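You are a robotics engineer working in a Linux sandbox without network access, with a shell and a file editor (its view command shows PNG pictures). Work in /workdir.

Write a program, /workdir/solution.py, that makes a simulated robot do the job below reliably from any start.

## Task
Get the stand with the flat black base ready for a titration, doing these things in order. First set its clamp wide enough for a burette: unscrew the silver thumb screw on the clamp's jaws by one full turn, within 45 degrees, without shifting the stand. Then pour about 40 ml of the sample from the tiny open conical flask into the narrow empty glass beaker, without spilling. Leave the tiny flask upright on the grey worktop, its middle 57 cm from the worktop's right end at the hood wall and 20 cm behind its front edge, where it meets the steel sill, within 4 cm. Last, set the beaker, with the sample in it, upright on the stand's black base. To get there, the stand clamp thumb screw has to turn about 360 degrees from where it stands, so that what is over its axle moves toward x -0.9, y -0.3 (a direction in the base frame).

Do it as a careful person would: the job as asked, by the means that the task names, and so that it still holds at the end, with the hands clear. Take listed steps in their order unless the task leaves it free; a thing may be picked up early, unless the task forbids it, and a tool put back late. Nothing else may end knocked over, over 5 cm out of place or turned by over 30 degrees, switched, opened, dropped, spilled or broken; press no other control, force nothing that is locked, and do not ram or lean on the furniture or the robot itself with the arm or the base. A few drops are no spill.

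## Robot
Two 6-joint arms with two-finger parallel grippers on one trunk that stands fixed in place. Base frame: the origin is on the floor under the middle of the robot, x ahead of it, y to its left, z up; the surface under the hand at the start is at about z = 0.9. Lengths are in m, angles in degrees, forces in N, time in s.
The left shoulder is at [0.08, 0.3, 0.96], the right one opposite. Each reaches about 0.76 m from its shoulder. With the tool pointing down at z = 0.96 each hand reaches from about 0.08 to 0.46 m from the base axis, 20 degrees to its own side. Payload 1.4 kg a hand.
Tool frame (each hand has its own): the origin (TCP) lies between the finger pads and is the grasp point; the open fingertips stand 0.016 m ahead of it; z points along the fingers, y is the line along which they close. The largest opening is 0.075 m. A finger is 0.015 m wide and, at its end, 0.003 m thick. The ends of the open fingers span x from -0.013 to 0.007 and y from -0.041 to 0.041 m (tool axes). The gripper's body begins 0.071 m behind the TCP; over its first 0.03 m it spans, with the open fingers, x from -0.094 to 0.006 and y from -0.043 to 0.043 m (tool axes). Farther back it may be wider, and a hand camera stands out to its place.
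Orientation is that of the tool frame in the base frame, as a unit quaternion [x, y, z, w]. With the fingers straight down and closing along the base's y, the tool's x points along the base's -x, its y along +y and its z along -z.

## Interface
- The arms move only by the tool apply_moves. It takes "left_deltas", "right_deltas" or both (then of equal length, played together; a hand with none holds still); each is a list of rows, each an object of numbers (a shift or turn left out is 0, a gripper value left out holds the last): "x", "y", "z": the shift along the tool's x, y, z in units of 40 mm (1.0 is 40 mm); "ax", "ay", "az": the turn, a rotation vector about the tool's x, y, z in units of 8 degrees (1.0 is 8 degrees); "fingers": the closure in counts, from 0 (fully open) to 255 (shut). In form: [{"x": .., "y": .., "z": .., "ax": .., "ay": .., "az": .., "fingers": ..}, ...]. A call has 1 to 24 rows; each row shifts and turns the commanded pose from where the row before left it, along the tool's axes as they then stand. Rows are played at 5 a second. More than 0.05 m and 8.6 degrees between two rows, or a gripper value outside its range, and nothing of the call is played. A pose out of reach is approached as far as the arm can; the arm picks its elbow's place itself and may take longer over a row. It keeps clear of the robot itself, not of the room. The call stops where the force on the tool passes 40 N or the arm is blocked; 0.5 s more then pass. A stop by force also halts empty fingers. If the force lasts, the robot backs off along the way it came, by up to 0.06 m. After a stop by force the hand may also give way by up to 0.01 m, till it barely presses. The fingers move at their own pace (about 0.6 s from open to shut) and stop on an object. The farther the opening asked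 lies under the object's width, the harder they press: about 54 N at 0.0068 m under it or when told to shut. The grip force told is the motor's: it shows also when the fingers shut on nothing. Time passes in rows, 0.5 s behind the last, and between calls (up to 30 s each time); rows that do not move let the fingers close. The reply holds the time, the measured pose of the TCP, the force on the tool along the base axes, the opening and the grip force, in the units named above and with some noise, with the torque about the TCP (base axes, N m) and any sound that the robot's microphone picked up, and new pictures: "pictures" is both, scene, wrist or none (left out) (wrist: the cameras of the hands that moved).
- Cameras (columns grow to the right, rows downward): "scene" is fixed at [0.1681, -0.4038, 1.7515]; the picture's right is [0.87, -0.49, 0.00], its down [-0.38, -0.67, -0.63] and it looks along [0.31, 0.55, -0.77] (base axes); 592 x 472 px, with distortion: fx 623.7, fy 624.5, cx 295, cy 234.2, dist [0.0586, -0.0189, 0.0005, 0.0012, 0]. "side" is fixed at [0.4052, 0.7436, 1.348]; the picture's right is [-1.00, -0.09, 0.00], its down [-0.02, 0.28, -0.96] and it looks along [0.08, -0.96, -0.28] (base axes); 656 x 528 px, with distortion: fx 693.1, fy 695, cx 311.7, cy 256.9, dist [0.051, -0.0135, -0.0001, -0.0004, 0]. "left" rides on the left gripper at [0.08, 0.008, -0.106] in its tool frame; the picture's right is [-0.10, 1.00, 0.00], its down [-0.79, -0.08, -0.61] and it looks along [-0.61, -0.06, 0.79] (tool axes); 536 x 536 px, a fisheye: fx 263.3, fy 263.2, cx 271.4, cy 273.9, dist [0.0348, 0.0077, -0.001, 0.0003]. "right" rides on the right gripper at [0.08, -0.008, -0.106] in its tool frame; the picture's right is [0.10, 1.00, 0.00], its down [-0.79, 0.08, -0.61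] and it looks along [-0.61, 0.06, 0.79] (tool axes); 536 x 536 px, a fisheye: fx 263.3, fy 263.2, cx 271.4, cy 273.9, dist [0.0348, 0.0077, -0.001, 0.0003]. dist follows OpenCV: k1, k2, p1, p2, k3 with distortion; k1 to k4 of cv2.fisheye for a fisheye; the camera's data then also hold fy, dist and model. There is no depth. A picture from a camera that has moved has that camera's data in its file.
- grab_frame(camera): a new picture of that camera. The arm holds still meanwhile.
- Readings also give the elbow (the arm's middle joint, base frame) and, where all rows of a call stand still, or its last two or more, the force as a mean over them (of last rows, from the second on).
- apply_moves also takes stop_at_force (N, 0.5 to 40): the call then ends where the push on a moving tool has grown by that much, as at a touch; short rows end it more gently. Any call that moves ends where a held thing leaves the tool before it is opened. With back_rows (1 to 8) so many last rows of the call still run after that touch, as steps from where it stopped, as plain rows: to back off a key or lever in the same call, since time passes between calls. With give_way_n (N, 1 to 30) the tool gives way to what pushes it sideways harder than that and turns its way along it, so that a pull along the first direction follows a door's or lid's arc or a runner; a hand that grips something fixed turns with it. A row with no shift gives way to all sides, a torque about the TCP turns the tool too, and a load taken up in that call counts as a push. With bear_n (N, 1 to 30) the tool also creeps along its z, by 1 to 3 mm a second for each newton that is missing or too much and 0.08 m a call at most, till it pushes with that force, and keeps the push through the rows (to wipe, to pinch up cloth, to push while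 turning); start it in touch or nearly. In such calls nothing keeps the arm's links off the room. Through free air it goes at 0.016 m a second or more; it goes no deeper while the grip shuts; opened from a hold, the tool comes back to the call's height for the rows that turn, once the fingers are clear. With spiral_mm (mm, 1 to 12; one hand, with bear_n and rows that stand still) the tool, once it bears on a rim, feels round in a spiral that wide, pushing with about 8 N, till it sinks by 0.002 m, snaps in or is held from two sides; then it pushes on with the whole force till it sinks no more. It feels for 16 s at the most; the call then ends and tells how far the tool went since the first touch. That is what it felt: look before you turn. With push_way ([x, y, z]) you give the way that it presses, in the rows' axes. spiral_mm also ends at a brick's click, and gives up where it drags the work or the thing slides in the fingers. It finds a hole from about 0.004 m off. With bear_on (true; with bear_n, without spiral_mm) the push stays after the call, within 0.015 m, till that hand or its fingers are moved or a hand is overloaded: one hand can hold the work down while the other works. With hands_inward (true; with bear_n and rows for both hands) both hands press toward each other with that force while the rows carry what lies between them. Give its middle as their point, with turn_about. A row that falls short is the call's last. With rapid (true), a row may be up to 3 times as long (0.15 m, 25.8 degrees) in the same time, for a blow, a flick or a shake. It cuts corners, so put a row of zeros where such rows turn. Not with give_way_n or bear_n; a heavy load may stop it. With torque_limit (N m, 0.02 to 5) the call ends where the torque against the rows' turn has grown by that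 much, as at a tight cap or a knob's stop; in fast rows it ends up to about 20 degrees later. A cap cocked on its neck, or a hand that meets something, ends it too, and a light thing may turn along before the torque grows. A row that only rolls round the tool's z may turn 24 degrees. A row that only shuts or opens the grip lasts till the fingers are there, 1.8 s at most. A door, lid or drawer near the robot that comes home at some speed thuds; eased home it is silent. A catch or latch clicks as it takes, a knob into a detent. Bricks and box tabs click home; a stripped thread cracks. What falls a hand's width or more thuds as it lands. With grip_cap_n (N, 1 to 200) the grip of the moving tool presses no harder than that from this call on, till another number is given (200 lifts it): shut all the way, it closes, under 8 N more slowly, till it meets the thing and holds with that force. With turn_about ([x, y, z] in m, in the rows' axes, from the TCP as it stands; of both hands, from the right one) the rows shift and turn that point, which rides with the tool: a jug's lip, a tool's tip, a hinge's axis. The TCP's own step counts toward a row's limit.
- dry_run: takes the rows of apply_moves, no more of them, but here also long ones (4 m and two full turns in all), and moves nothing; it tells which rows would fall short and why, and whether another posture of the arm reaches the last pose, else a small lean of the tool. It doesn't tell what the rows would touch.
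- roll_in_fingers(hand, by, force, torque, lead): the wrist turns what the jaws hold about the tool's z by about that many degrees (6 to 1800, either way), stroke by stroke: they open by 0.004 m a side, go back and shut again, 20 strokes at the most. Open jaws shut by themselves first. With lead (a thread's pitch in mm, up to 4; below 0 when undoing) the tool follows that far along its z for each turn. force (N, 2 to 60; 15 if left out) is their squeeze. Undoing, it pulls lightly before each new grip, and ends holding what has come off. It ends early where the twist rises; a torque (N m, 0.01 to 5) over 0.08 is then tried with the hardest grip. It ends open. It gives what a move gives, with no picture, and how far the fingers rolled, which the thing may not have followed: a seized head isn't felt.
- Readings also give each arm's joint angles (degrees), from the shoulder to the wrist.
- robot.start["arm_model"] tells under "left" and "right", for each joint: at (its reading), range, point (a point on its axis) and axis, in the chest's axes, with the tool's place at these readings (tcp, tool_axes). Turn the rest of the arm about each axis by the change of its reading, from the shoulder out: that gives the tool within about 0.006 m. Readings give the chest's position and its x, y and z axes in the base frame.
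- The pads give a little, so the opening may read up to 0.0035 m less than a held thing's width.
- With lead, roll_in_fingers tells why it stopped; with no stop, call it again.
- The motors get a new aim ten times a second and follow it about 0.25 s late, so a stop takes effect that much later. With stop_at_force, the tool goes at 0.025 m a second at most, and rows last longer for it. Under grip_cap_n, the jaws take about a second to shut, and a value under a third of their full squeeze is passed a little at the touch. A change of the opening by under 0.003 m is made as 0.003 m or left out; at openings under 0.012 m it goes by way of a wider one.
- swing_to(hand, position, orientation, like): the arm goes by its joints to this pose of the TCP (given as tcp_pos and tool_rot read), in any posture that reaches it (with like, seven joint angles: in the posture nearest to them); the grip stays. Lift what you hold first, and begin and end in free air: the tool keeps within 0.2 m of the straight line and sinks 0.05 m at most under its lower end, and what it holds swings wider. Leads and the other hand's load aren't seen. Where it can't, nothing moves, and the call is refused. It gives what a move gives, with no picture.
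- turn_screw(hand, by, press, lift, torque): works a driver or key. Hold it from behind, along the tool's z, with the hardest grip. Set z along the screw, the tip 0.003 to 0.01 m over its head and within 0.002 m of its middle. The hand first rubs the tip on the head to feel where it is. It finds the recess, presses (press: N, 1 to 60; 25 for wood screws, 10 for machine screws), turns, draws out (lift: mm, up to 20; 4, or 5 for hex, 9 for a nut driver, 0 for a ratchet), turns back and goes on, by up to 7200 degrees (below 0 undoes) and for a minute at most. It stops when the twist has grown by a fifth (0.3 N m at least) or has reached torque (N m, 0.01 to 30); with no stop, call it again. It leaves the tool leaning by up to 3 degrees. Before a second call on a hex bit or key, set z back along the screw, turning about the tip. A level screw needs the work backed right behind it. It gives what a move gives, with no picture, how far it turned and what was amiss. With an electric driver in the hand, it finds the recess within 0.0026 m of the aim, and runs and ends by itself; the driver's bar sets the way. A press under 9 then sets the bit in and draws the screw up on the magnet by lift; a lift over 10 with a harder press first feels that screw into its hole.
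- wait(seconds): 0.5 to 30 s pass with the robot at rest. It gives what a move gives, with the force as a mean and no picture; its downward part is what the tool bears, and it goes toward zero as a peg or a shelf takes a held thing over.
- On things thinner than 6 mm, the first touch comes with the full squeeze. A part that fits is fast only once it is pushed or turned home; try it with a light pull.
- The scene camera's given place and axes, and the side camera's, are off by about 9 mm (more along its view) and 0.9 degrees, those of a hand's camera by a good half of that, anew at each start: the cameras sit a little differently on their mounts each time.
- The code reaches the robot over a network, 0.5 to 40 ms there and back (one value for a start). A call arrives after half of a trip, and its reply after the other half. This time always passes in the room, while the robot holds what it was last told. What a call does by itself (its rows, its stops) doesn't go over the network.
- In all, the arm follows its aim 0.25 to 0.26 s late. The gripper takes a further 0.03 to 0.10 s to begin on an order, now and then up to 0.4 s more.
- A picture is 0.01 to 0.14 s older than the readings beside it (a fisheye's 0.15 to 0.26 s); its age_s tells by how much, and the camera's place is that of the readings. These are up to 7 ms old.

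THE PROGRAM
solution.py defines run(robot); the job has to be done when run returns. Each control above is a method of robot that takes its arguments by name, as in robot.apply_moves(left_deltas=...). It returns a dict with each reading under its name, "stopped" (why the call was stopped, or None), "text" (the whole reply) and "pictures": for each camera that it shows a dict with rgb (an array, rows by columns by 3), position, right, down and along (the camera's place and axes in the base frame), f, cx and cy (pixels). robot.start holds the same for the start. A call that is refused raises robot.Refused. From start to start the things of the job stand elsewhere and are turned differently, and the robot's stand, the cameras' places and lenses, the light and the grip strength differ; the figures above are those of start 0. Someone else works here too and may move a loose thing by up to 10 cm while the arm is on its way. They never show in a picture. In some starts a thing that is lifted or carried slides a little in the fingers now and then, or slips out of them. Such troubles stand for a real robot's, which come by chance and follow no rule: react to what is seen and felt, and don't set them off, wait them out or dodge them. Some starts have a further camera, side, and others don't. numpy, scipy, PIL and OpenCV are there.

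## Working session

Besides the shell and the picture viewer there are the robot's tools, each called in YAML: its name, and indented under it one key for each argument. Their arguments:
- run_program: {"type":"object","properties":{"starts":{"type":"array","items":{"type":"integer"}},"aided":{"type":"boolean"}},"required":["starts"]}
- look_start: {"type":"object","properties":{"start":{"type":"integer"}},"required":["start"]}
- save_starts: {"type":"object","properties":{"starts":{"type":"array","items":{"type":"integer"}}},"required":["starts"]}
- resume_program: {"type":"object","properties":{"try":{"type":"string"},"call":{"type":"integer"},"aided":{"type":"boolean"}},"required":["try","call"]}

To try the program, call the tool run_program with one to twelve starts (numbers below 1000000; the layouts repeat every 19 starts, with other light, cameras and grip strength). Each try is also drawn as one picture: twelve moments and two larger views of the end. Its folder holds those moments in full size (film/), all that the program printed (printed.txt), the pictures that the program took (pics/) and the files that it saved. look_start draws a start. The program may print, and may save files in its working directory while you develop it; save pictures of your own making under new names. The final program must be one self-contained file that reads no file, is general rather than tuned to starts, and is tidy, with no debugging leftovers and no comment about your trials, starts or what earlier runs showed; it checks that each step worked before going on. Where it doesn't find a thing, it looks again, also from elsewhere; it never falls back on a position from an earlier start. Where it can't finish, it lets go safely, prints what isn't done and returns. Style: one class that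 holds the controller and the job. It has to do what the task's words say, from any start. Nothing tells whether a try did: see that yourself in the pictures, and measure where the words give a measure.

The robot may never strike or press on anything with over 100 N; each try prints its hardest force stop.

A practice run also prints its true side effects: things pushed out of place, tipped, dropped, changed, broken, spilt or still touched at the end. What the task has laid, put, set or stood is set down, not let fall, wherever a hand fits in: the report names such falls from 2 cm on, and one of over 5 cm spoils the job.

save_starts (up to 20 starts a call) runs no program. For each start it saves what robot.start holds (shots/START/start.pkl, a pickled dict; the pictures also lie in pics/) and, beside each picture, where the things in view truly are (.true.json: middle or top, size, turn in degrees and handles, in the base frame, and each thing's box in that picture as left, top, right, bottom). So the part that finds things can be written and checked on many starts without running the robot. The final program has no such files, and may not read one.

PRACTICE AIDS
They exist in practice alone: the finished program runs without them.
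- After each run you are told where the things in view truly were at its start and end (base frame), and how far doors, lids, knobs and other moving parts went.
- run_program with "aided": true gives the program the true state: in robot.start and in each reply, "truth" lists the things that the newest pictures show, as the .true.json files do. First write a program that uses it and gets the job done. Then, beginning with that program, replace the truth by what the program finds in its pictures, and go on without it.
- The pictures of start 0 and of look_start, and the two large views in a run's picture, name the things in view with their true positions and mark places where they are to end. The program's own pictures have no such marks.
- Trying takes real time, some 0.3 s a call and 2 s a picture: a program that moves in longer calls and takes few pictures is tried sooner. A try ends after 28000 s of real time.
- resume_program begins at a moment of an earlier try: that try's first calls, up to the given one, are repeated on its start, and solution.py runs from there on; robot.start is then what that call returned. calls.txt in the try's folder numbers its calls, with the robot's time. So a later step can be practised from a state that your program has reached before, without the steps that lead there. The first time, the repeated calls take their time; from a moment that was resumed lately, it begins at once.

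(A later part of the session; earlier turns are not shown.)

View /workdir/pics/a.png

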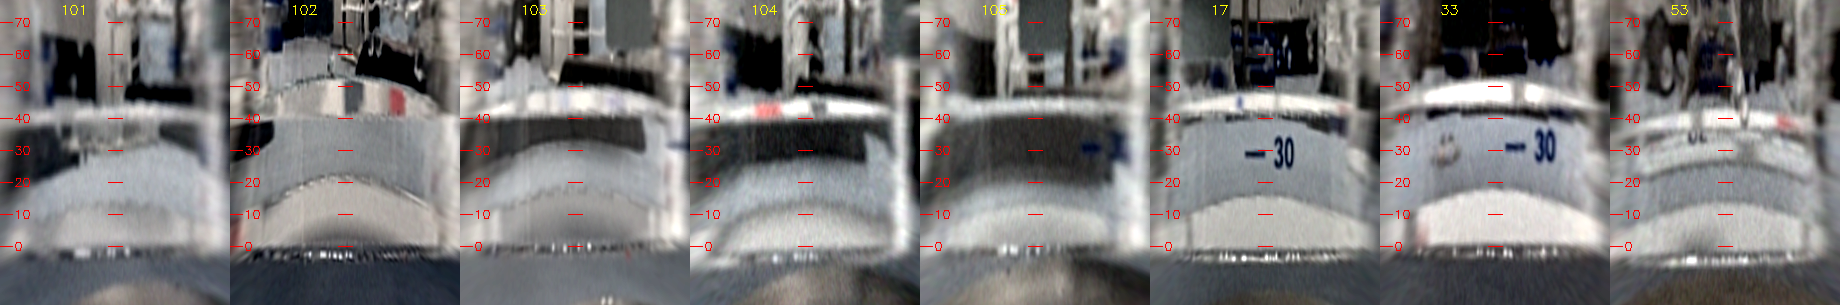

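```bash
cd /workdir/dev; wc -l g.py k.py s.py c.py v.py h.py j.py harness.py m.py; cat b.sh; cat g.py k.py
```

```text
  138 g.py
  394 k.py
  131 s.py
   82 c.py
  112 v.py
  192 h.py
   60 j.py
   15 harness.py
   12 m.py
 1136 total
#!/bin/bash
cd /workdir/dev; ./build.sh g.py k.py s.py c.py v.py h.py j.py harness.py m.py
import copy
from types import SimpleNamespace as Record

import cv2
import numpy as np
from scipy import ndimage, optimize, spatial
from scipy.spatial.transform import Rotation

X, Y, Z = np.eye(3)


def unit(v):
    v = np.asarray(v, float)
    return v / np.maximum(np.linalg.norm(v, axis=-1, keepdims=True), 1e-12)


def rot(vector):
    return cv2.Rodrigues(np.asarray(vector, float))[0]


def rotvec(matrix):
    return Rotation.from_matrix(matrix).as_rotvec()


def turn(axis, degrees):
    return rot(np.asarray(axis, float) * np.radians(degrees))


def aim(yaw, pitch, roll=0.0):
    """Tool axes for fingers that point along yaw and dip by pitch; unrolled, the camera hangs below."""
    return turn(Z, yaw) @ turn(Y, pitch + 90) @ turn(Z, roll)


def grid(*axes):
    return np.stack(np.meshgrid(*axes, indexing="ij"), -1).reshape(-1, len(axes))


def span(reach, step):
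    count = round(reach / step)
    return np.arange(-count, count + 1) * step


def eased(seconds):
    """Shares of a way, one to a row, that start and end gently."""
    count = max(1, int(np.ceil(5 * seconds)))
    return (1 - np.cos(np.pi * np.arange(1, count + 1) / count)) / 2


def make_view(picture):
    axes = np.column_stack([picture["right"], picture["down"], picture["along"]])
    rgb = np.asarray(picture["rgb"])
    return Record(rgb=rgb, grey=rgb.astype(np.float32).mean(2), p=np.array(picture["position"], float),
                  R=Rotation.from_matrix(axes).as_matrix(), f=np.array([picture["f"], picture.get("fy", picture["f"])]),
                  c=np.array([picture["cx"], picture["cy"]]), k=np.array(picture.get("dist", np.zeros(5)), float),
                  fisheye=picture.get("model") == "fisheye")


def placed(view, p, R):
    other = copy.copy(view)
    other.p, other.R = p, R
    return other


def project(view, points):
    local, k = (np.asarray(points, float) - view.p) @ view.R, view.k
    if view.fisheye:
        radius = np.hypot(local[..., 0], local[..., 1]) + 1e-12
        angle = np.arctan2(radius, local[..., 2])
        flat = local[..., :2] * (angle * np.polyval([*k[3::-1], 1], angle ** 2) / radius)[..., None]
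    else:
        x, y = np.moveaxis(local[..., :2] / np.maximum(local[..., 2:], 1e-3), -1, 0)
        square = x * x + y * y
        gain = np.polyval([k[4], k[1], k[0], 1], np.minimum(square, 1.5))
        flat = np.stack([x * gain + 2 * k[2] * x * y + k[3] * (square + 2 * x * x),
                         y * gain + 2 * k[3] * x * y + k[2] * (square + 2 * y * y)], -1)
    return flat * view.f + view.c


def bearings(view, pixels):
    """Unit rays through the pixels, in the camera's axes."""
    flat = (np.asarray(pixels, float) - view.c) / view.f
    if not view.fisheye:
        flat = cv2.undistortPoints(flat.reshape(-1, 1, 2), np.eye(3), view.k).reshape(flat.shape)
        return unit(np.concatenate([flat, np.ones_like(flat[..., :1])], -1))
    angle = radius = np.linalg.norm(flat, axis=-1, keepdims=True)
    for _ in range(10):
        angle = radius / np.polyval([*view.k[3::-1], 1], angle ** 2)
    return np.concatenate([unit(flat) * np.sin(angle), np.cos(angle)], -1)


def sample(image, pixels, outside=0.0):
    return ndimage.map_coordinates(image, [pixels[..., 1], pixels[..., 0]], order=1, cval=outside)


def along_line(corners, step):
    """Points and directions, about step apart, on the straight pieces between the corners."""
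    points, ways = [], []
    for a, b in zip(corners[:-1], corners[1:]):
        a, b = np.asarray(a, float), np.asarray(b, float)
        count = max(1, round(np.linalg.norm(b - a) / step))
        points.append(a + np.outer((np.arange(count) + 0.5) / count, b - a))
        ways.append(np.tile(unit(b - a), (count, 1)))
    return np.vstack(points), np.vstack(ways)


def trace(view, points, ways):
    """Pixels of an outline and its normals there, which point to the right of the way it runs."""
    pixels = project(view, points)
    ahead = unit(project(view, points + 1e-4 * ways) - pixels)
    return pixels, np.stack([-ahead[..., 1], ahead[..., 0]], -1)


def step_across(image, pixels, normals, half=1.0):
    """How much brighter the image is on the normals' side; zero where it is unknown."""
    return np.nan_to_num(sample(image, pixels + half * normals, np.nan) - sample(image, pixels - half * normals, np.nan))


def snap_to_edges(image, pixels, normals, reach, signed=True):
    """The strongest step within reach along each normal: its pixel and its height."""
    offsets = span(reach, 0.25)
    steps = step_across(image, pixels[:, None] + offsets[:, None] * normals[:, None], normals[:, None])
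    steps = ndimage.gaussian_filter1d(steps if signed else np.abs(steps), 2.0, axis=1, mode="nearest")
    best = steps.argmax(1)
    inner = (best > 0) & (best < len(offsets) - 1)
    return pixels + offsets[best, None] * normals, np.maximum(steps.max(1), 0) * inner


def circle(radius, angles):
    """Points and directions on a level circle round the origin."""
    outward = np.column_stack([np.cos(angles), np.sin(angles), 0 * angles])
    return radius * outward, np.cross(Z, outward)


def box(low, high, step):
    """Points, at most step apart, that fill a box."""
    return grid(*[np.linspace(a, b, 1 + int(np.ceil((b - a) / step))) for a, b in zip(low, high)])




HANDS = ("left", "right")
JOINTS = [0, 1, 3, 4, 5, 6]
OPEN = 0.075
LIMIT_MARGINS = np.radians(np.column_stack([[0.3, 0.3, 16, 0.3, 0.3, 0.3], [-0.3] * 6]))
JOINT_LAG = np.radians([0.12, 0.6, 0.55, 0.6, 0.22, 0.25])
JOINT_GIVE = np.radians([0.5, 0.5, 1.3, 2.2, 6.0, 8.0])  # per N m of a load
FINGER_OUTLINE = np.array([[7, 21.5, -49.2], [7, 6.4, -12.9], [5.3, 2.5, 16], [5.3, 0, 16],
                           [-7.7, 0, 16], [-37.2, 0.6, -22]]) / 1000
FINGER_PARTS = (np.array([[6, 0, 16], [6, 3, 16], [-7, 0, 16], [7, 0, -13], [7, 7, -13], [-31, 0, -13]]) / 1000,
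                np.array([[7, 0, -13], [7, 7, -13], [-31, 0, -13], [7, 23, -50], [7, 0, -70], [7, 23, -70], [-90, 0, -65]]) / 1000)
GRIPPER_BODY = grid([-0.09, 0.008], [-0.045, 0.045], [-0.056, -0.16])
HAND_BULK = np.vstack([box([-0.094, -0.043, -0.101], [0.006, 0.043, -0.071], 0.035),
                       box([-0.08, -0.03, -0.22], [0.015, 0.03, -0.13], 0.05),
                       box([0.068, -0.008, -0.128], [0.1, 0.024, -0.1], 0.04)])  # body, wrist, left camera
# An arm's errors: six joint offsets (rad), six joint compliances (rad per N m), turn and shift of its camera.
ERROR_MEAN = np.r_[np.zeros(6), np.radians([0, 0.04, 0.05, 0.55, 0.55, 0.55]), np.zeros(6)]
ERROR_SPREAD = np.r_[np.radians([1.5] * 6 + [0.01, 0.02, 0.04, 0.15, 0.25, 0.3] + [0.4] * 3), [0.008] * 3]

# Where the left hand looks from at first, and mirrored the right one: x, y, z, yaw, pitch, roll.
SURVEY = np.array([[0.33, 0.27, 1.12, 0, 55, 0], [0.38, 0.20, 1.20, -15, 25, 35], [0.40, 0.12, 1.16, -30, 35, 70],
                   [0.36, 0.06, 1.12, -45, 45, 0], [0.42, 0.10, 1.10, -25, 60, -20], [0.40, 0.05, 1.20, -15, 35, -60],
                   [0.36, 0.12, 1.24, -35, 10, -20], [0.30, 0.20, 1.18, -35, 45, 0]])

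WORKTOP = 0.9
BASE_HEIGHT = 0.018
BASE_TOP = np.array([0.0915, 0.0577, 0.0])  # half length, half width, depth under the top
BASE_FOOT = np.array([0.0974, 0.064, 0.013])
STAND_PARTS = np.vstack([box([-0.02, -0.04, 0.179], [0.04, -0.005, 0.203], 0.01), box([0.04, -0.03, 0.17], [0.09, 0.025, 0.21], 0.01),
                         box([0.057, -0.003, 0], [0.071, 0.011, 0.45], 0.014)])  # jaws, boss and rod, from the base's top
CELL = 0.003
SCREW_TOP_MOVES = unit([-0.92, -0.31, 0])
WING = np.array([0.0088, 0.0048, 0.0012])  # half length, half width along the axle, half thickness
WING_OVER_BASE = np.array([0.0325, -0.029, 0.191])
SLACK = -0.012 * (np.hypot(*np.meshgrid(span(2.5, 0.5), span(2.5, 0.5))) ** 2)[None]
WING_IN_TOOL = np.array([-0.004, 0.0, 0.0105])
SLANT = 46.0
WING_OPENING = 0.03
TOP_RISE = 101.0
STROKE = (41.0, 117.0)

# A glass: its outside as (radius, height); rings as (radius, height, degrees to either side that show); the edges
# that tell how high it hangs in the fingers; and its grip: the fingers' dip, the height at which they hold,
# that point in the tool, and the way to it (back, up).
FLASK = Record(name="flask", height=0.105,
               profile=np.array([[27, 1], [30.7, 5], [32, 11], [31, 17], [11, 84], [11, 99]]) / 1000,
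               rings=((0.0118, 0.1025, 180), (0.03, 0.007, 60)),
               hanging=Record(profile=np.array([[31, 17], [21, 50]]) / 1000,
                              rings=((0.013, 0.105, 80), (0.03, 0.007, 65), (0.0295, 0.004, 70))),
               pitch=25.0, grip_height=0.089, in_tool=np.array([-0.004, 0, 0.006]), way_in=(0.025, 0.045),
               opening=0.06, width=0.025, force=30.0, weight=1.1)
BEAKER = Record(name="beaker", height=0.081,
                profile=np.array([[28.7, 4], [28.7, 76]]) / 1000,
                rings=((0.0318, 0.0815, 180), (0.028, 0.004, 180)),
                hanging=Record(profile=np.array([[28.7, 4], [28.7, 20]]) / 1000,
                               rings=((0.0318, 0.0815, 180), (0.027, 0.001, 70), (0.0285, 0.003, 70))),
                pitch=30.0, grip_height=0.049, in_tool=np.array([-0.004, 0, 0.004]), way_in=(0.065, 0.012),
                opening=OPEN, width=0.06, force=20.0, weight=1.0)
CARRY_HEIGHT = 0.024
FLASK_FROM_CORNER = np.array([0.2, 0.57, 0.0])
BEAKER_ON_BASE = np.array([-0.024, -0.016, 0.0])
DOSE = 40.0  # ml
BEAKER_BORE = 0.0275
BEAKER_SCALE = np.array([[0.0044, 0.0524], [0, 120]])  # heights and the ml that its marks give
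# The way of the flask's lip: its tilt, its distance before the beaker's middle and its height.
LIP_WAY = np.array([[0, 0.072, 0.132], [25, 0.04, 0.13], [50, 0.01, 0.118], [75, 0.01, 0.105]])
LAST_TILT = 108.0


class Trouble(Exception):
    """A step that did not work."""


class Mishap(Trouble):
    """A glass slipped or was moved, so the step begins anew."""


class TitrationSetup:
    def __init__(self, robot):
        self.robot = robot
        self.reading = dict(robot.start)
        self.arms = {hand: self.model_arm(hand) for hand in HANDS}
        self.views, self.pairs = [], []
        self.calibrated = False
        self.feet, self.reached_for, self.held, self.hold, self.slid = {}, None, None, None, False
        self.poured, self.tilt = 0.0, 0.0

    # ---- Arm model

    def model_arm(self, hand):
        model, chest = self.reading["arm_model"][hand], np.array(self.reading["chest position"])
        return Record(home=np.radians(model["at"])[JOINTS], limits=np.radians(model["range"])[JOINTS] + LIMIT_MARGINS,
                      axes=unit(np.array(model["axis"])[JOINTS]), points=np.array(model["point"])[JOINTS] + chest,
                      tcp=np.array(model["tcp"]) + chest,
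                      R=Rotation.from_matrix(np.transpose(model["tool_axes"])).as_matrix(),
                      command=self.read_pose(hand), errors=ERROR_MEAN.copy(), allowance=np.zeros(3), mount=None,
                      load=0.0)

    def read_pose(self, hand):
        return (np.array(self.reading[hand + "_tcp_pos"]),
                Rotation.from_quat(self.reading[hand + "_tool_rot"]).as_matrix())

    def joints(self, hand):
        return np.radians(self.reading[hand + "_joint angles"])[JOINTS]

    def chain(self, hand, q):
        """The tool's place and axes at these joint angles, and a point on each joint's axis with that axis."""
        arm, R, shift, points, axes = self.arms[hand], np.eye(3), np.zeros(3), [], []
        for axis, point, angle in zip(arm.axes, arm.points, q - arm.home):
            points.append(R @ point + shift)
            axes.append(R @ axis)
            R = R @ rot(axis * angle)
            shift = points[-1] - R @ point
        return R @ arm.tcp + shift, R @ arm.R, np.array(points), np.array(axes)

    def solve_joints(self, hand, p, R, q, shift=0.0):
        limits = self.arms[hand].limits.T + shift + np.radians([[-2], [2]])
        for _ in range(60):
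            place, axes_now, points, axes = self.chain(hand, q)
            miss = np.r_[p - place, 0.2 * rotvec(R @ axes_now.T)]
            if np.linalg.norm(miss) < 2e-5:
                return q
            slope = np.vstack([np.cross(axes, place - points).T, 0.2 * axes.T])
            step = np.linalg.solve(slope.T @ slope + 1e-4 * np.eye(6), slope.T @ miss)
            q = np.clip(q + step * min(1, 0.4 / np.abs(step).max()), *limits)
        raise Trouble(f"the {hand} hand does not reach {np.round(p, 3)}")

    def gravity_torques(self, hand, q):
        p, R, points, axes = self.chain(hand, q)
        centres = np.vstack([(points[1:4] + points[2:5]) / 2, points[4], p + R @ [-0.044, 0, -0.11]])
        weights = np.outer([1.2, 0.9, 0.45, 0.4, 0.8], -9.81 * Z)
        return np.array([axes[j] @ np.cross(centres - points[j], weights)[max(j - 1, 0):].sum(0) for j in range(6)])

    def bend(self, hand, q):
        """By how much the links stand off the angles that the motors read."""
        errors = self.arms[hand].errors
        return errors[:6] + errors[6:12] * self.gravity_torques(hand, q)

    def droop(self, hand, q):
        """By how much the motors trail their command under what the hand carries."""
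        p, _, points, axes = self.chain(hand, q)
        return self.arms[hand].load * JOINT_GIVE * np.cross(axes, p - points)[:, 2]

    def modelled_pose(self, hand, q):
        return self.chain(hand, q + self.bend(hand, q))[:2]

    def exact_joints(self, hand):
        """Joint angles refined by the finer reading of the tool's pose."""
        q, (p, R) = self.joints(hand), self.read_pose(hand)
        place, axes_now, points, axes = self.chain(hand, q)
        slope = np.vstack([np.cross(axes, place - points).T, 0.1 * axes.T])
        return q + np.linalg.solve(slope.T @ slope + 0.03 * np.eye(6), slope.T @ np.r_[p - place, 0.1 * rotvec(R @ axes_now.T)])

    def pose(self, hand):
        """Where the tool truly is: the readings, corrected by the calibration."""
        return self.modelled_pose(hand, self.exact_joints(hand))

    def motor_angles(self, hand, p, R, near):
        """The joint readings at which the tool truly has this pose."""
        bend = self.bend(hand, near)
        q = self.solve_joints(hand, p, R, near + bend, shift=bend)
        return q - self.bend(hand, q - bend)

    def reaches(self, hand, poses, spare=-3.0):
        """Whether the arm gets through the poses with so many degrees to spare in each joint."""
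        q, (low, high) = self.joints(hand), self.arms[hand].limits.T
        for pose in poses:
            try:
                q = self.motor_angles(hand, *pose, q)
            except Trouble:
                return False
            if np.degrees(np.minimum(q - low, high - q)).min() < spare:
                return False
        return True

    # ---- Motion

    def call(self, control, **arguments):
        reply = getattr(self.robot, control)(**arguments)
        self.reading.update(reply)
        return reply

    def play(self, hand, poses, **options):
        """Commands the poses, given as the motors read them, in rows. Tells whether all were played."""
        arm, steps = self.arms[hand], []
        p0, R0 = arm.command
        for p, R in poses:
            shift, twist = p - p0, rotvec(R0.T @ R)
            count = 1 + int(max(np.linalg.norm(shift) / 0.048, np.degrees(np.linalg.norm(twist)) / 8.4))
            for _ in range(count):
                row = np.r_[R0.T @ shift / 0.04, np.degrees(twist) / 8] / count
                p0, R0 = p0 + shift / count, R0 @ rot(twist / count)
                steps.append((dict(zip(("x", "y", "z", "ax", "ay", "az"), map(float, row))), (p0, R0)))
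        for first in range(0, len(steps), 24):
            rows, reached = zip(*steps[first:first + 24])
            reply = self.call("apply_moves", **{hand + "_deltas": list(rows)}, **options)
            stopped = reply["stopped"] or "out of reach" in reply["text"]
            arm.command = self.read_pose(hand) if stopped else reached[-1]
            if stopped:
                return False
        return True

    def follow(self, hand, poses, **options):
        """Takes the tool through true poses. Each joint's command leads it by as much as friction holds it back."""
        arm, q, commands = self.arms[hand], self.exact_joints(hand), []
        lead = self.solve_joints(hand, *arm.command, q) - q - self.droop(hand, q)
        for p, R in poses:
            wanted = self.motor_angles(hand, p, R, q)
            q, lead = wanted, np.clip(lead + 4 * (wanted - q), -JOINT_LAG, JOINT_LAG)
            commands.append(self.chain(hand, np.clip(q + lead + self.droop(hand, q), *arm.limits.T))[:2])
        return self.play(hand, commands + commands[-1:], **options)

    def move(self, hand, p, R=None, speed=0.12, spin=24.0):
        """Takes the tool straight to a true pose, starting and ending gently."""
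        p0, R0 = self.pose(hand)
        R = R0 if R is None else R
        twist = rotvec(R0.T @ R)
        shares = eased(max(np.linalg.norm(p - p0) / speed, np.degrees(np.linalg.norm(twist)) / spin))
        if not self.follow(hand, [(p0 + share * (p - p0), R0 @ rot(share * twist)) for share in shares]):
            raise Trouble(f"the {hand} arm was stopped on its way")

    def approach(self, hand, before, p, R, within):
        """Comes to a pose from a place before it. Friction makes small corrections jerky, so a miss means a new run."""
        arm = self.arms[hand]
        for _ in range(3):
            self.move(hand, before + arm.allowance, R)
            self.move(hand, p + arm.allowance, R, speed=0.035)
            miss = p - self.pose(hand)[0]
            say('      miss', (miss * 1000).round(1), (arm.allowance * 1000).round(1))
            arm.allowance = np.clip(arm.allowance + 0.6 * miss, -0.005, 0.005)
            if np.linalg.norm(miss) < within:
                break

    def set_opening(self, hand, width, **options):
        row = {"fingers": float(np.clip(255 * (1 - width / OPEN), 0, 255))}
        self.call("apply_moves", **{hand + "_deltas": [row]}, **options)
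        return self.reading[hand + "_grip_width"]

    def grip(self, hand, force):
        """Shuts the fingers with this force and tells how wide they stay."""
        width = self.set_opening(hand, 0.0, grip_cap_n=force)
        for _ in range(6):
            before, width = width, self.call("wait", seconds=0.5)[hand + "_grip_width"]
            if before - width < 0.0005 and self.reading[hand + "_grip_force"] > force / 2:
                break
        return width

    # ---- Cameras and calibration

    def camera_pose(self, hand, p, R):
        arm = self.arms[hand]
        return p + R @ (arm.mount[0] + arm.errors[15:]), R @ rot(arm.errors[12:15]) @ arm.mount[1]

    def look(self, hand):
        """A picture of the hand's camera, at its true place once the arms are calibrated."""
        view = make_view(self.call("grab_frame", camera=hand)["pictures"][hand])
        p, R = self.read_pose(hand)
        view.hand, view.q, view.opening = hand, self.exact_joints(hand), self.reading[hand + "_grip_width"]
        view.mount = R.T @ (view.p - p), R.T @ view.R
        if self.calibrated:
            view.p, view.R = self.camera_pose(hand, *self.pose(hand))
            self.blank_hand(view)
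        return view

    def view_from(self, hand, poses):
        views = []
        for p, R in poses:
            if self.reaches(hand, [(p, R)]):
                self.move(hand, p, R)
                views.append(self.look(hand))
        return views

    def blank_hand(self, view):
        """Marks as unknown what the hand itself hides and what lies outside the lens's circle."""
        own = placed(view, *self.camera_pose(view.hand, np.zeros(3), np.eye(3)))
        rows, columns = np.indices(view.grey.shape)
        hidden = (np.hypot(columns - view.c[0], rows - view.c[1]) > 1.13 * view.f[0]).astype(np.uint8)
        parts = [GRIPPER_BODY] + [(part + view.opening / 2 * Y) * [1, side, 1] for part in FINGER_PARTS for side in (1, -1)]
        for corners in parts:
            filled = corners[:, None, None] + np.linspace(0, 1, 6)[:, None] * (corners[:, None] - corners[:, None, None])
            cv2.fillConvexPoly(hidden, cv2.convexHull(np.int32(np.round(project(own, filled.reshape(-1, 3))))), 1)
        view.grey = np.where(cv2.dilate(hidden, np.ones((3, 3))), np.float32("nan"), view.grey)

    @staticmethod
    def describe(view):
        even = cv2.createCLAHE(2, (4, 4)).apply(view.rgb.mean(2).astype(np.uint8))
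        spots, looks = cv2.SIFT_create(3000, contrastThreshold=0.015, enable_precise_upscale=True).detectAndCompute(even, None)
        view.rays = bearings(view, [spot.pt for spot in spots])
        view.looks = np.sqrt(looks / np.maximum(looks.sum(1, keepdims=True), 1))

    def fit_fingers(self, hand, views):
        """Finds the camera's true mount from the fingers' outline; keeps it and its weight for the adjustment."""
        arm = self.arms[hand]
        arm.mount = (np.mean([view.mount[0] for view in views], 0),
                     Rotation.from_matrix([view.mount[1] for view in views]).mean().as_matrix())
        image, corners = np.mean([view.grey for view in views], 0), FINGER_OUTLINE + OPEN / 2 * Y
        sides = along_line(corners, 0.0015), along_line(corners[::-1] * [1, -1, 1], 0.0015)
        points, ways = (np.vstack(part) for part in zip(*sides))

        def seen(error):
            return placed(views[0], arm.mount[0] + error[3:], rot(error[:3]) @ arm.mount[1])

        shifts = grid(*[span(0.024, 0.002)] * 3)
        outlines = trace(seen(np.zeros(6)), points - shifts[:, None], ways)
        error = np.r_[0, 0, 0, shifts[step_across(ndimage.gaussian_filter(image, 2), *outlines, 2).mean(1).argmax()]]
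        for reach in (6, 3, 2):
            pixels, normals = trace(seen(error), points, ways)
            edges, heights = snap_to_edges(image, pixels, normals, reach)
            fit = optimize.least_squares(
                lambda e: np.r_[((project(seen(e), points) - edges) * normals).sum(1) * np.minimum(heights / 25, 1) / 0.6,
                                e / ERROR_SPREAD[12:]], error, loss="soft_l1", x_scale=ERROR_SPREAD[12:])
            error = fit.x
        arm.errors[12:] = error
        arm.prior = np.r_[ERROR_MEAN[:12], error]
        arm.prior_weight = np.diag(ERROR_SPREAD ** -2.0)
        arm.prior_weight[12:, 12:] = fit.jac.T @ fit.jac

    @staticmethod
    def match(a, b, gate):
        """Pairs of features that look alike and lie within gate (rad) of each other's epipolar plane."""
        rays_a, rays_b = a.rays @ a.R.T, b.rays @ b.R.T
        planes = unit(np.cross(b.p - a.p, rays_a)).astype(np.float32)
        likeness = (a.looks @ b.looks.T) * (np.abs(planes @ rays_b.T.astype(np.float32)) < gate)
        i, j = np.arange(len(rays_a)), likeness.argmax(1)
        best, mutual = likeness[i, j], likeness.argmax(0)[j] == i
        likeness[i, j] = 0
        good = mutual & (best > 0.88) & (1 - best < 0.6 * (1 - likeness.max(1)))
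        if a.hand == b.hand:
            good &= np.linalg.norm(a.rays - b.rays[j], axis=1) > 0.01
        return np.column_stack([i, j[i]])[good]

    def adjust(self, tolerance):
        """One Gauss-Newton step on the cameras' poses and both arms' errors. Tells how many matches agree."""
        views, size, agreeing = self.views, 6 * len(self.views) + 36, 0
        normal, pull = np.zeros((size, size)), np.zeros(size)
        for a, b, matches in self.pairs:
            first, second = views[a].rays[matches[:, 0]] @ views[a].R.T, views[b].rays[matches[:, 1]] @ views[b].R.T
            base, planes = views[b].p - views[a].p, np.cross(first, second)
            scale = np.sqrt((np.cross(base, first) ** 2 + np.cross(base, second) ** 2).sum(1) + 0.05 * base @ base)
            misses, by_shift = planes @ base / scale, planes - np.outer(planes @ unit(base), unit(base))
            slope = np.hstack([np.cross(first, np.cross(second, base)), -by_shift,
                               np.cross(second, np.cross(base, first)), by_shift]) / scale[:, None]
            weights, block = 1 / (1 + (misses / tolerance) ** 2) ** 2, np.r_[6 * a:6 * a + 6, 6 * b:6 * b + 6]
            normal[np.ix_(block, block)] += slope.T @ (slope * weights[:, None]) / tolerance ** 2
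            pull[block] += slope.T @ (misses * weights) / tolerance ** 2
            agreeing += weights.sum()
        columns = {hand: slice(size - 36 + 18 * k, size - 18 + 18 * k) for k, hand in enumerate(HANDS)}
        trust = np.repeat([1 / np.radians(0.15), 1 / 0.001], 3)
        for k, view in enumerate(views):
            p, R, points, axes = self.chain(view.hand, view.q + self.bend(view.hand, view.q))
            eye, eye_axes = self.camera_pose(view.hand, p, R)
            by_joint = np.vstack([axes.T, np.cross(axes, eye - points).T])
            slope = np.zeros((6, size))
            slope[:, 6 * k:6 * k + 6] = np.eye(6)
            slope[:, columns[view.hand]] = -np.hstack([by_joint, by_joint * self.gravity_torques(view.hand, view.q),
                                                       np.kron(np.eye(2), R)])
            slope *= trust[:, None]
            normal += slope.T @ slope
            pull += slope.T @ (trust * np.r_[rotvec(view.R @ eye_axes.T), view.p - eye])
        for hand, arm in self.arms.items():
            normal[columns[hand], columns[hand]] += arm.prior_weight
            pull[columns[hand]] += arm.prior_weight @ (arm.errors - arm.prior)
        step = -np.linalg.solve(normal, pull)
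        for view, change in zip(views, step.reshape(-1, 6)):
            view.p, view.R = view.p + change[3:], rot(change[:3]) @ view.R
        for hand, arm in self.arms.items():
            arm.errors = arm.errors + step[columns[hand]]
        return agreeing

    def take_in(self, views, gate, tolerances):
        """Ties the views to those known before and adjusts all of them. Tells how many matches agree."""
        self.views += [view for view in views if not any(view is known for known in self.views)]
        first = len(self.views) - len(views)
        self.pairs = [pair for pair in self.pairs if pair[1] < first] + [
            (a, b, self.match(self.views[a], self.views[b], gate)) for b in range(first, len(self.views))
            for a in range(b) if np.linalg.norm(self.views[a].p - self.views[b].p) > 0.02]
        return [self.adjust(tolerance) for tolerance in tolerances][-1]

    def calibrate(self, views):
        """Works out the errors of both arms and their cameras; further views make them finer near their poses."""
        for view in views:
            self.describe(view)
        if not self.calibrated:
            for hand in HANDS:
                self.fit_fingers(hand, [view for view in views if view.hand == hand])
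            for view in views:
                view.p, view.R = self.camera_pose(view.hand, *self.modelled_pose(view.hand, view.q))
            self.take_in(views, 0.16, np.geomspace(0.08, 0.004, 25))
        if self.take_in(views, 0.025, np.geomspace(0.015, 0.003, 14)) < 500:
            raise Trouble("the hand cameras see too little to calibrate the arms")
        self.calibrated = True
        for view in views:
            self.blank_hand(view)
```

```bash
cd /workdir/dev; cat s.py c.py v.py
```

```text
    # ---- The stand and the worktop

    def top_view(self, views, xs, ys, height):
        """The colours of a level plane, as the median over the views."""
        points, layers = grid(xs, ys, [height]).reshape(len(xs), len(ys), 3), []
        for view in views:
            pixels = project(view, points)
            unknown = 0 * sample(view.grey, pixels, np.nan)
            layers.append(np.stack([sample(np.float32(band), pixels) + unknown for band in np.moveaxis(view.rgb, 2, 0)], -1))
        return np.ma.median(np.ma.masked_invalid(layers), 0).filled(np.nan)

    @staticmethod
    def base_outline(place, eye):
        """The outline of the stand's base from the eye; place is the middle of its top and its yaw."""
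        axes, points, ways = rot(place[3] * Z), [], []
        for outward, way, reach in ((X, Y, 0.036), (Y, -X, 0.07), (-X, -Y, 0.036), (-Y, X, 0.07)):
            top, foot = (place[:3] + axes @ (outward * size * [1, 1, 0] - size * Z) for size in (BASE_TOP, BASE_FOOT))
            side_shows = (eye - top) @ np.cross(axes @ way, top - foot) > 0
            points.append((foot if side_shows else top) + np.outer(np.linspace(-reach, reach, 16), axes @ way))
            ways.append(np.tile(axes @ way, (16, 1)))
        return np.vstack(points), np.vstack(ways)

    def fit_base(self, views, place, reaches=(8, 5, 3, 2)):
        """Refines the base's place by its edges. Also tells which share of them was found."""
        start, slack = place, np.array([0.02, 0.02, 0.01, 0.1])
        for reach in reaches:
            found = []
            for view in views:
                points, ways = self.base_outline(place, view.p)
                pixels, normals = trace(view, points, ways)
                edges, heights = snap_to_edges(view.grey, pixels, normals, reach)
                local = (points - place[:3]) @ rot(place[3] * Z)
                found.append((view, local, edges, normals, np.minimum(heights / 20, 1), np.isfinite(sample(view.grey, pixels, np.nan))))

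            def misses(guess):
                return np.concatenate([(guess - start) / slack] + [
                    ((project(view, guess[:3] + local @ rot(-guess[3] * Z)) - edges) * normals).sum(1) * weights
                    for view, local, edges, normals, weights, _ in found])

            place = optimize.least_squares(misses, place, loss="cauchy", x_scale=slack).x
        return place, sum(each[4].sum() for each in found) / max(sum(each[5].sum() for each in found), 30)

    def find_base(self, views):
        """Looks for a black plate of the base's size on the worktop."""
        xs, ys = np.arange(0.25, 0.9, 0.004), np.arange(-0.6, 0.5, 0.004)
        shade = np.log(np.nan_to_num(self.top_view(views, xs, ys, WORKTOP + 0.01).max(2), nan=80) + 10).astype(np.float32)
        cells, best = grid(span(0.14, 0.004), span(0.14, 0.004), [0]), (-np.inf, None)
        for yaw in np.radians(span(45, 3)):
            beyond = (np.abs(cells @ rot(yaw * Z)) - BASE_FOOT)[:, :2].max(1).reshape(71, 71)
            inside, around = beyond < -0.004, (beyond > 0.004) & (beyond < 0.02)
            contrast = cv2.filter2D(shade, -1, around / around.sum() - inside / inside.sum())
            i, j = np.unravel_index(contrast.argmax(), contrast.shape)
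            best = max(best, (contrast[i, j], [xs[i], ys[j], WORKTOP + BASE_HEIGHT, yaw]))
        place, share = self.fit_base(views, np.array(best[1]))
        say('base',best[0],place,share)
        return place if best[0] > 0.4 and share > 0.4 else None

    def map_worktop(self, views):
        """Tells bare worktop by its hue, as it is round the stand's base, and notes what stands on it.

        Gives the corner where its front edge meets its right end, or None."""
        xs, ys = self.base[0] + np.arange(-0.3, 0.3, CELL), self.base[1] + np.arange(-0.8, 0.5, CELL)
        cells = grid(xs, ys, [self.base[2] - BASE_HEIGHT]).reshape(len(xs), len(ys), 3)
        from_base, layers = (np.abs((cells - self.base[:3]) @ rot(self.base[3] * Z)) - BASE_FOOT)[..., :2].max(2), []
        for hand in HANDS:
            colours = np.log([self.top_view([view], xs, ys, cells[0, 0, 2]) + 10 for view in views if view.hand == hand])
            hues = colours[..., 2] - colours[..., 0]
            layers += list(hues - np.nanmedian(hues[:, (from_base > 0.015) & (from_base < 0.05)]))
        odd = np.abs(ndimage.median_filter(np.ma.median(np.ma.masked_invalid(layers), 0).filled(1.0), 3))
        bare = ndimage.binary_opening(odd < 0.035, np.ones((3, 3)))
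        rows = np.flatnonzero(bare[:, np.abs(ys - self.base[1]) < 0.25].mean(1) > 0.4)
        if len(rows) == 0:
            return None
        columns = np.flatnonzero(bare[rows[0]:].sum(0) * CELL > 0.03)
        say('corner', xs[rows[0]] - self.base[0], ys[columns[0]] - self.base[1], (odd[rows[0]:, columns[0] - 15] < 1).mean())
        if columns[0] < 15 or (odd[rows[0]:, columns[0] - 15] < 1).mean() < 0.3:
            return None
        taken = ndimage.binary_opening(odd > 0.06, np.ones((3, 3))) & (from_base > 0.025) & (cells[..., 0] > xs[rows[0]])
        depths = ndimage.distance_transform_edt(ndimage.binary_closing(taken, np.ones((5, 5))), (CELL / 3, CELL))
        heights = np.where(depths > 0, 0.08 + 4 * depths, 0.01 * (from_base < 0))[::2, ::2]
        things = [cells[::2, ::2][heights >= height] + height * Z for height in np.arange(0.005, 0.4, 0.015)]
        self.surroundings = spatial.KDTree(np.vstack(things + [self.base[:3] + STAND_PARTS @ rot(-self.base[3] * Z)]))
        return cells[rows[0], columns[0]]

    # ---- The thumb screw

    def wing_outline(self, angle, eye):
        """The outline of the screw's wing from the eye, about its middle; at angle zero it stands upright."""
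        axes, points, ways = turn(self.axle, angle) @ np.column_stack([Z, self.axle, np.cross(Z, self.axle)]), [], []
        for along, count in enumerate((10, 5, 1)):
            i, j = (along + 1) % 3, (along + 2) % 3
            for signs in grid([1, -1], [1, -1]):
                faces = axes[:, [i, j]] * signs
                if ((eye - self.wing) @ faces).prod() < 0:
                    offsets = 0.9 * WING[along] * ((2 * np.arange(count) + 1) / count - 1)
                    points.append(faces @ WING[[i, j]] + np.outer(offsets, axes[:, along]))
                    ways.append(np.tile(axes[:, along], (count, 1)))
        return np.vstack(points), np.vstack(ways)

    @staticmethod
    def edge_likeness(view, pixels, normals):
        """Between 0 and 1: how clearly the picture has an edge at each pixel, square to its normal."""
        across = step_across(view.grey, pixels, normals)
        along = step_across(view.grey, pixels, normals[..., ::-1] * [1, -1])
        return across ** 2 / (across ** 2 + 3 * along ** 2 + 15 ** 2)

    def wing_scores(self, view, angles, reach):
        """How well the wing fits the picture, by angle and by its shift in half pixels (columns, rows)."""
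        offsets = span(reach, 0.5)
        shifts, scores = grid(offsets, offsets)[:, None], []
        for angle in angles:
            points, ways = self.wing_outline(angle, view.p)
            pixels, normals = trace(view, self.wing + points, ways)
            scores.append(self.edge_likeness(view, pixels + shifts, normals).mean(1))
        return np.reshape(scores, (len(angles), len(offsets), len(offsets)))

    def locate_wing(self, views, reach=0.012):
        """Searches round the expected place for the wing's middle and angle. Tells how well it fits."""
        angles, shifts = np.arange(0, 180, 5), grid(*[span(reach, 0.0005)] * 3)
        total = -0.03 * (shifts ** 2).sum(1) / reach ** 2
        for view in views:
            moved = project(view, self.wing + shifts) - project(view, self.wing)
            pixels = np.ceil(np.abs(moved).max())
            scores = ndimage.grey_dilation(self.wing_scores(view, angles, pixels), structure=SLACK)
            total = total + scores[:, *np.int32(np.round(2 * (moved + pixels))).T] / len(views)
        angle, shift = np.unravel_index(total.argmax(), total.shape)
        far = np.linalg.norm(shifts - shifts[shift], axis=1) > 0.004
        say('wing',total.max(),total[:,far].max(),shifts[shift],angles[angle])
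        self.wing = self.wing + shifts[shift]
        return angles[angle], total.max()

    def screw_pose(self, rise, roll=0.0, back=0.0, slant=SLANT):
        """The tool's pose with the wing between its pads, or drawn back from there, rise degrees round the axle."""
        radial = turn(self.axle, rise) @ Z
        y = np.cross(self.axle, radial)
        z = -turn(y, slant) @ self.axle
        R = np.column_stack([np.cross(y, z), y, z]) @ turn(Z, roll)
        return self.wing - R @ WING_IN_TOOL + back * (radial + 0.12 * self.axle), R

    def stroke_pose(self, angle, back=0.0, further=0.0):
        """The pose at which the pads stand at this angle round the axle; a roll makes up what the arm lacks.

        further turns that pose on about the axle with no change of the roll."""
        rise = np.interp(angle, STROKE, self.rises)
        roll = np.degrees(np.arctan(np.tan(np.radians(rise - angle)) / np.cos(np.radians(SLANT))))
        return self.screw_pose(rise + further, roll, back)

    def view_screw(self, back):
        return self.view_from("right", [self.stroke_pose(angle, back) for angle in np.linspace(*STROKE[::-1], 3)])

    def survey_screw(self):
        """Looks at the screw from afar and from near. Tells the wing's angle."""
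        for _ in range(3):
            self.move("right", *self.screw_pose(60, 0.0, 0.14, 80))
            self.set_opening("right", OPEN)
            views = self.view_from("right", [self.screw_pose(rise, 0.0, 0.075, 80) for rise in (54, 76, 98)])
            views += self.view_screw(0.04)
            self.calibrate(views)
            self.set_opening("right", WING_OPENING)
            angle, score = self.locate_wing(views, 0.008)
            if score > 0.42:
                return angle
        raise Trouble("the thumb screw was not found")

    def work_screw(self, angle, left):
        """Pinches the wing and turns it one stroke. Tells how far it should have gone.

        A pinch swings the wing flat to the pads, so where that would turn it back, it is taken by its ends."""
        ahead = (angle - STROKE[0]) % 180
        start = STROKE[0] + (ahead if ahead < 60 else ahead - 88 if ahead < 115 else 0)
        start = max(start, STROKE[0] - 17)
        swing = (start - angle + 90) % 180 - 90
        self.approach("right", self.stroke_pose(start, 0.025)[0], *self.stroke_pose(start), within=0.003)
        dbg(self, 'ready', start)
        widths = [self.grip("right", 20.0 if abs(swing) > 65 else 12.0)]
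        dbg(self, 'pinched', start)
        by_ends, gone = widths[0] > 0.012, 0.0

        def pose_after(sweep, back=0.0):
            return self.stroke_pose(start, back, sweep) if by_ends else self.stroke_pose(start + sweep, back)

        if widths[0] > 0.001:
            room = self.rises[1] - np.interp(start, STROKE, self.rises) if by_ends else STROKE[1] - start
            sweep = np.clip(left if by_ends else left - swing, 1, room)
            sweeps = sweep * eased(1.5 + sweep / 20)
            self.follow("right", [pose_after(each) for each in sweeps])
            gone = max(sweeps, key=lambda each: np.trace(pose_after(each)[1].T @ self.pose("right")[1]))
            widths.append(self.call("wait", seconds=1.0)["right_grip_width"])
        dbg(self, 'turned', start + gone, (self.pose("right")[0] - pose_after(gone)[0]) @ pose_after(gone)[1])
        self.set_opening("right", WING_OPENING)
        self.move("right", *pose_after(gone, 0.025), speed=0.035)
        return gone + swing * any(0.001 < width < 0.012 for width in widths)

    def unscrew_clamp(self):
        self.axle = rot(self.base[3] * Z) @ np.cross(Z, SCREW_TOP_MOVES)
        self.wing = self.base[:3] + rot(self.base[3] * Z) @ WING_OVER_BASE
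        lowest = [rise for rise in range(54, 70) if self.reaches("right", [self.screw_pose(rise, 45, -0.012)])]
        self.rises = min(lowest, default=70), TOP_RISE
        angle = self.survey_screw()
        goal = angle + TURN
        for _ in range(STROKES):
            if goal - angle < 20:
                break
            expected = angle + self.work_screw(angle, goal - angle)
            seen, score = self.locate_wing(self.view_screw(0.025), 0.003)
            if score < 0.4 or abs((seen - expected + 90) % 180 - 90) > 25:
                seen = self.survey_screw()
            angle = expected + (seen - expected + 110) % 180 - 110
            say('ANGLE', expected - goal + TURN, 'turned', angle - goal + TURN, tr(self).get('now'))
        self.move("right", *self.screw_pose(60, 0.0, 0.14, 80))
        if abs(goal - angle) > 40:
            raise Trouble(f"the thumb screw has turned by {angle - goal + 360:.0f} degrees")

    # ---- The glassware

    @staticmethod
    def glass_outline(glass, eye):
        """The silhouette and the rings of a glass, seen from the eye; all in the glass's own axes."""
        corners, ways = along_line(glass.profile, 0.003)
        radii, heights, slopes = corners[:, 0], corners[:, 1], ways[:, 0] / ways[:, 1]
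        cosines = (radii + slopes * (eye[2] - heights)) / np.hypot(eye[0], eye[1])
        shown, facing = np.abs(cosines) < 1, np.arctan2(eye[1], eye[0])
        points, ways = [], []
        for side in (1, -1):
            angles = facing + side * np.arccos(cosines[shown])
            points.append(np.column_stack([radii[shown] * np.cos(angles), radii[shown] * np.sin(angles), heights[shown]]))
            ways.append(unit(np.cross(np.column_stack([np.cos(angles), np.sin(angles), -slopes[shown]]), eye - points[-1])))
        for radius, height, reach in glass.rings:
            ring, along = circle(radius, facing + np.radians(span(reach, np.degrees(0.003 / radius))))
            points.append(ring + height * Z)
            ways.append(along)
        return np.vstack(points), np.vstack(ways)

    @staticmethod
    def edge_maps(view, blur):
        """How clearly the picture has an edge near each pixel, for each of twelve directions of its normal."""
        down, right = (np.nan_to_num(ndimage.gaussian_filter(view.grey, 0.9, order=order)) for order in ((1, 0), (0, 1)))
        maps = []
        for angle in np.arange(12) * np.pi / 12:
            across, along = right * np.cos(angle) + down * np.sin(angle), down * np.cos(angle) - right * np.sin(angle)
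            maps.append(cv2.GaussianBlur(across ** 2 / (across ** 2 + 6 * along ** 2 + 1.5 ** 2), (0, 0), blur))
        return np.pad(np.array(maps) - np.mean(maps, 0), ((0, 0), (1, 1), (1, 1)))

    def glass_scores(self, glass, views, centres, shifts, blur):
        """Places round the centres, and how well the pictures show the glass standing at each of them."""
        scores = np.zeros((len(centres), len(shifts)))
        for view in views:
            maps = self.edge_maps(view, blur)
            for score, centre in zip(scores, centres):
                points, ways = self.glass_outline(glass, view.p - centre)
                pixels, normals = trace(view, centre + points, ways)
                kinds = np.int32(np.round(np.arctan2(normals[:, 1], normals[:, 0]) * 12 / np.pi)) % 12
                slopes = np.array([project(view, centre + points + 0.001 * axis) - pixels for axis in np.eye(3)]) / 0.001
                spots = np.clip(pixels + np.tensordot(shifts, slopes, 1) + 1.5, 0, np.array(maps.shape[:0:-1]) - 1).astype(int)
                score += maps[kinds, spots[..., 1], spots[..., 0]].mean(1) / len(views)
        return (centres[:, None] + shifts).reshape(-1, 3), scores.ravel()

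    def on_ground(self, places):
        """The places, at the height of what lies under them: the stand's base or the worktop."""
        over_base = (np.abs((places - self.base[:3]) @ rot(self.base[3] * Z)) < BASE_TOP)[..., :2].all(-1, keepdims=True)
        return places * [1, 1, 0] + (self.base[2] - BASE_HEIGHT * ~over_base) * Z

    def refine_glass(self, glass, views, centres, rise):
        """The foot of the glass near one of the centres, and how well it fits there."""
        places, scores = self.glass_scores(glass, views, centres, grid(span(0.009, 0.003), span(0.009, 0.003), [0]), 1.2)
        shifts = grid(span(0.004, 0.0005), span(0.004, 0.0005), span(rise, 0.001))
        places, scores = self.glass_scores(glass, views, places[scores.argmax()][None], shifts, 0.6)
        return places[scores.argmax()], scores.max()

    def find_glass(self, glass, views, around, reach):
        return self.refine_glass(glass, views, self.on_ground(around + grid(span(reach, 0.021), span(reach, 0.021), [0])), 0.005)

    def sight(self, glass, view):
        """The glass's foot as the picture shows it, if its known place is in view. Raises Mishap where it is gone."""
        known = self.feet[glass.name]
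        shown = np.isfinite(sample(view.grey, project(view, known + self.glass_outline(glass, view.p - known)[0]), np.nan)).mean()
        if shown < 0.5:
            return known
        foot, score = self.refine_glass(glass, [view], known[None], 0)
        say('      sight', glass.name, round(shown, 2), round(score / shown, 3), ((foot - known) * 1000).round(1))
        if score < 0.14 * shown or np.linalg.norm(foot - known) > 0.011:
            raise Mishap(f"the {glass.name} is not where it was")
        return foot

    def check_glasses(self):
        """Sees to it that the glass at hand and the beaker are where they should be. Gives the picture."""
        view = self.look("left")
        if self.held:
            self.check_slide(view)
        elif self.reached_for is FLASK:
            self.sight(FLASK, view)
        if self.held is not BEAKER:
            self.sight(BEAKER, view)
        return view

    def check_slide(self, view):
        """Finds the held glass in the picture and notes how far it has slid down between the fingers."""
        (p, R), upright = self.pose("left"), aim(0, self.held.pitch)
        axes = R @ upright.T
        own = placed(view, (view.p - p - R @ self.hold) @ axes, axes.T @ view.R)
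        places, scores = self.glass_scores(self.held.hanging, [own], np.outer(np.arange(-6, 2), 0.005 * Z),
                                           grid(span(0.012, 0.002), span(0.006, 0.001), span(0.002, 0.001)), 1.0)
        lower = places[:, 2] < -0.007
        say('      slide', round(scores[~lower].max(), 3), round(scores[lower].max(), 3), (places[scores.argmax()] * 1000).round())
        if scores[lower].max() > scores[~lower].max() - 0.01:
            self.hold, self.slid = self.hold + places[lower][scores[lower].argmax(), 2] * Z @ upright, True

    def survey_glassware(self):
        """Finds both glasses from several sides, and from farther off if it must."""
        self.set_opening("left", OPEN)
        middle = self.on_ground(np.mean(list(self.feet.values()), 0))
        for distance in (0.22, 0.26, 0.3):
            poses = [(middle + 0.04 * Z - aim(*angles) @ ([0.05, 0, -0.106] + distance * Z), aim(*angles))
                     for angles in ((-12, 32), (-38, 48), (0, 56))]
            views = self.view_from("left", [pose for pose, gap in zip(poses, self.clearances(poses, OPEN)) if gap > 0.01])
            if len(views) < 2:
                continue
            self.calibrate(views)
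            found = {glass.name: self.find_glass(glass, views, middle, 0.21) for glass in (FLASK, BEAKER)}
            say('  glassware', len(views), *[(n, f.round(3), round(float(s), 2)) for n, (f, s) in found.items()], truly(self))
            if min(score for _, score in found.values()) > 0.16:
                self.feet = {name: foot for name, (foot, _) in found.items()}
                return views
        raise Trouble("the flask and the beaker were not both found standing")
```

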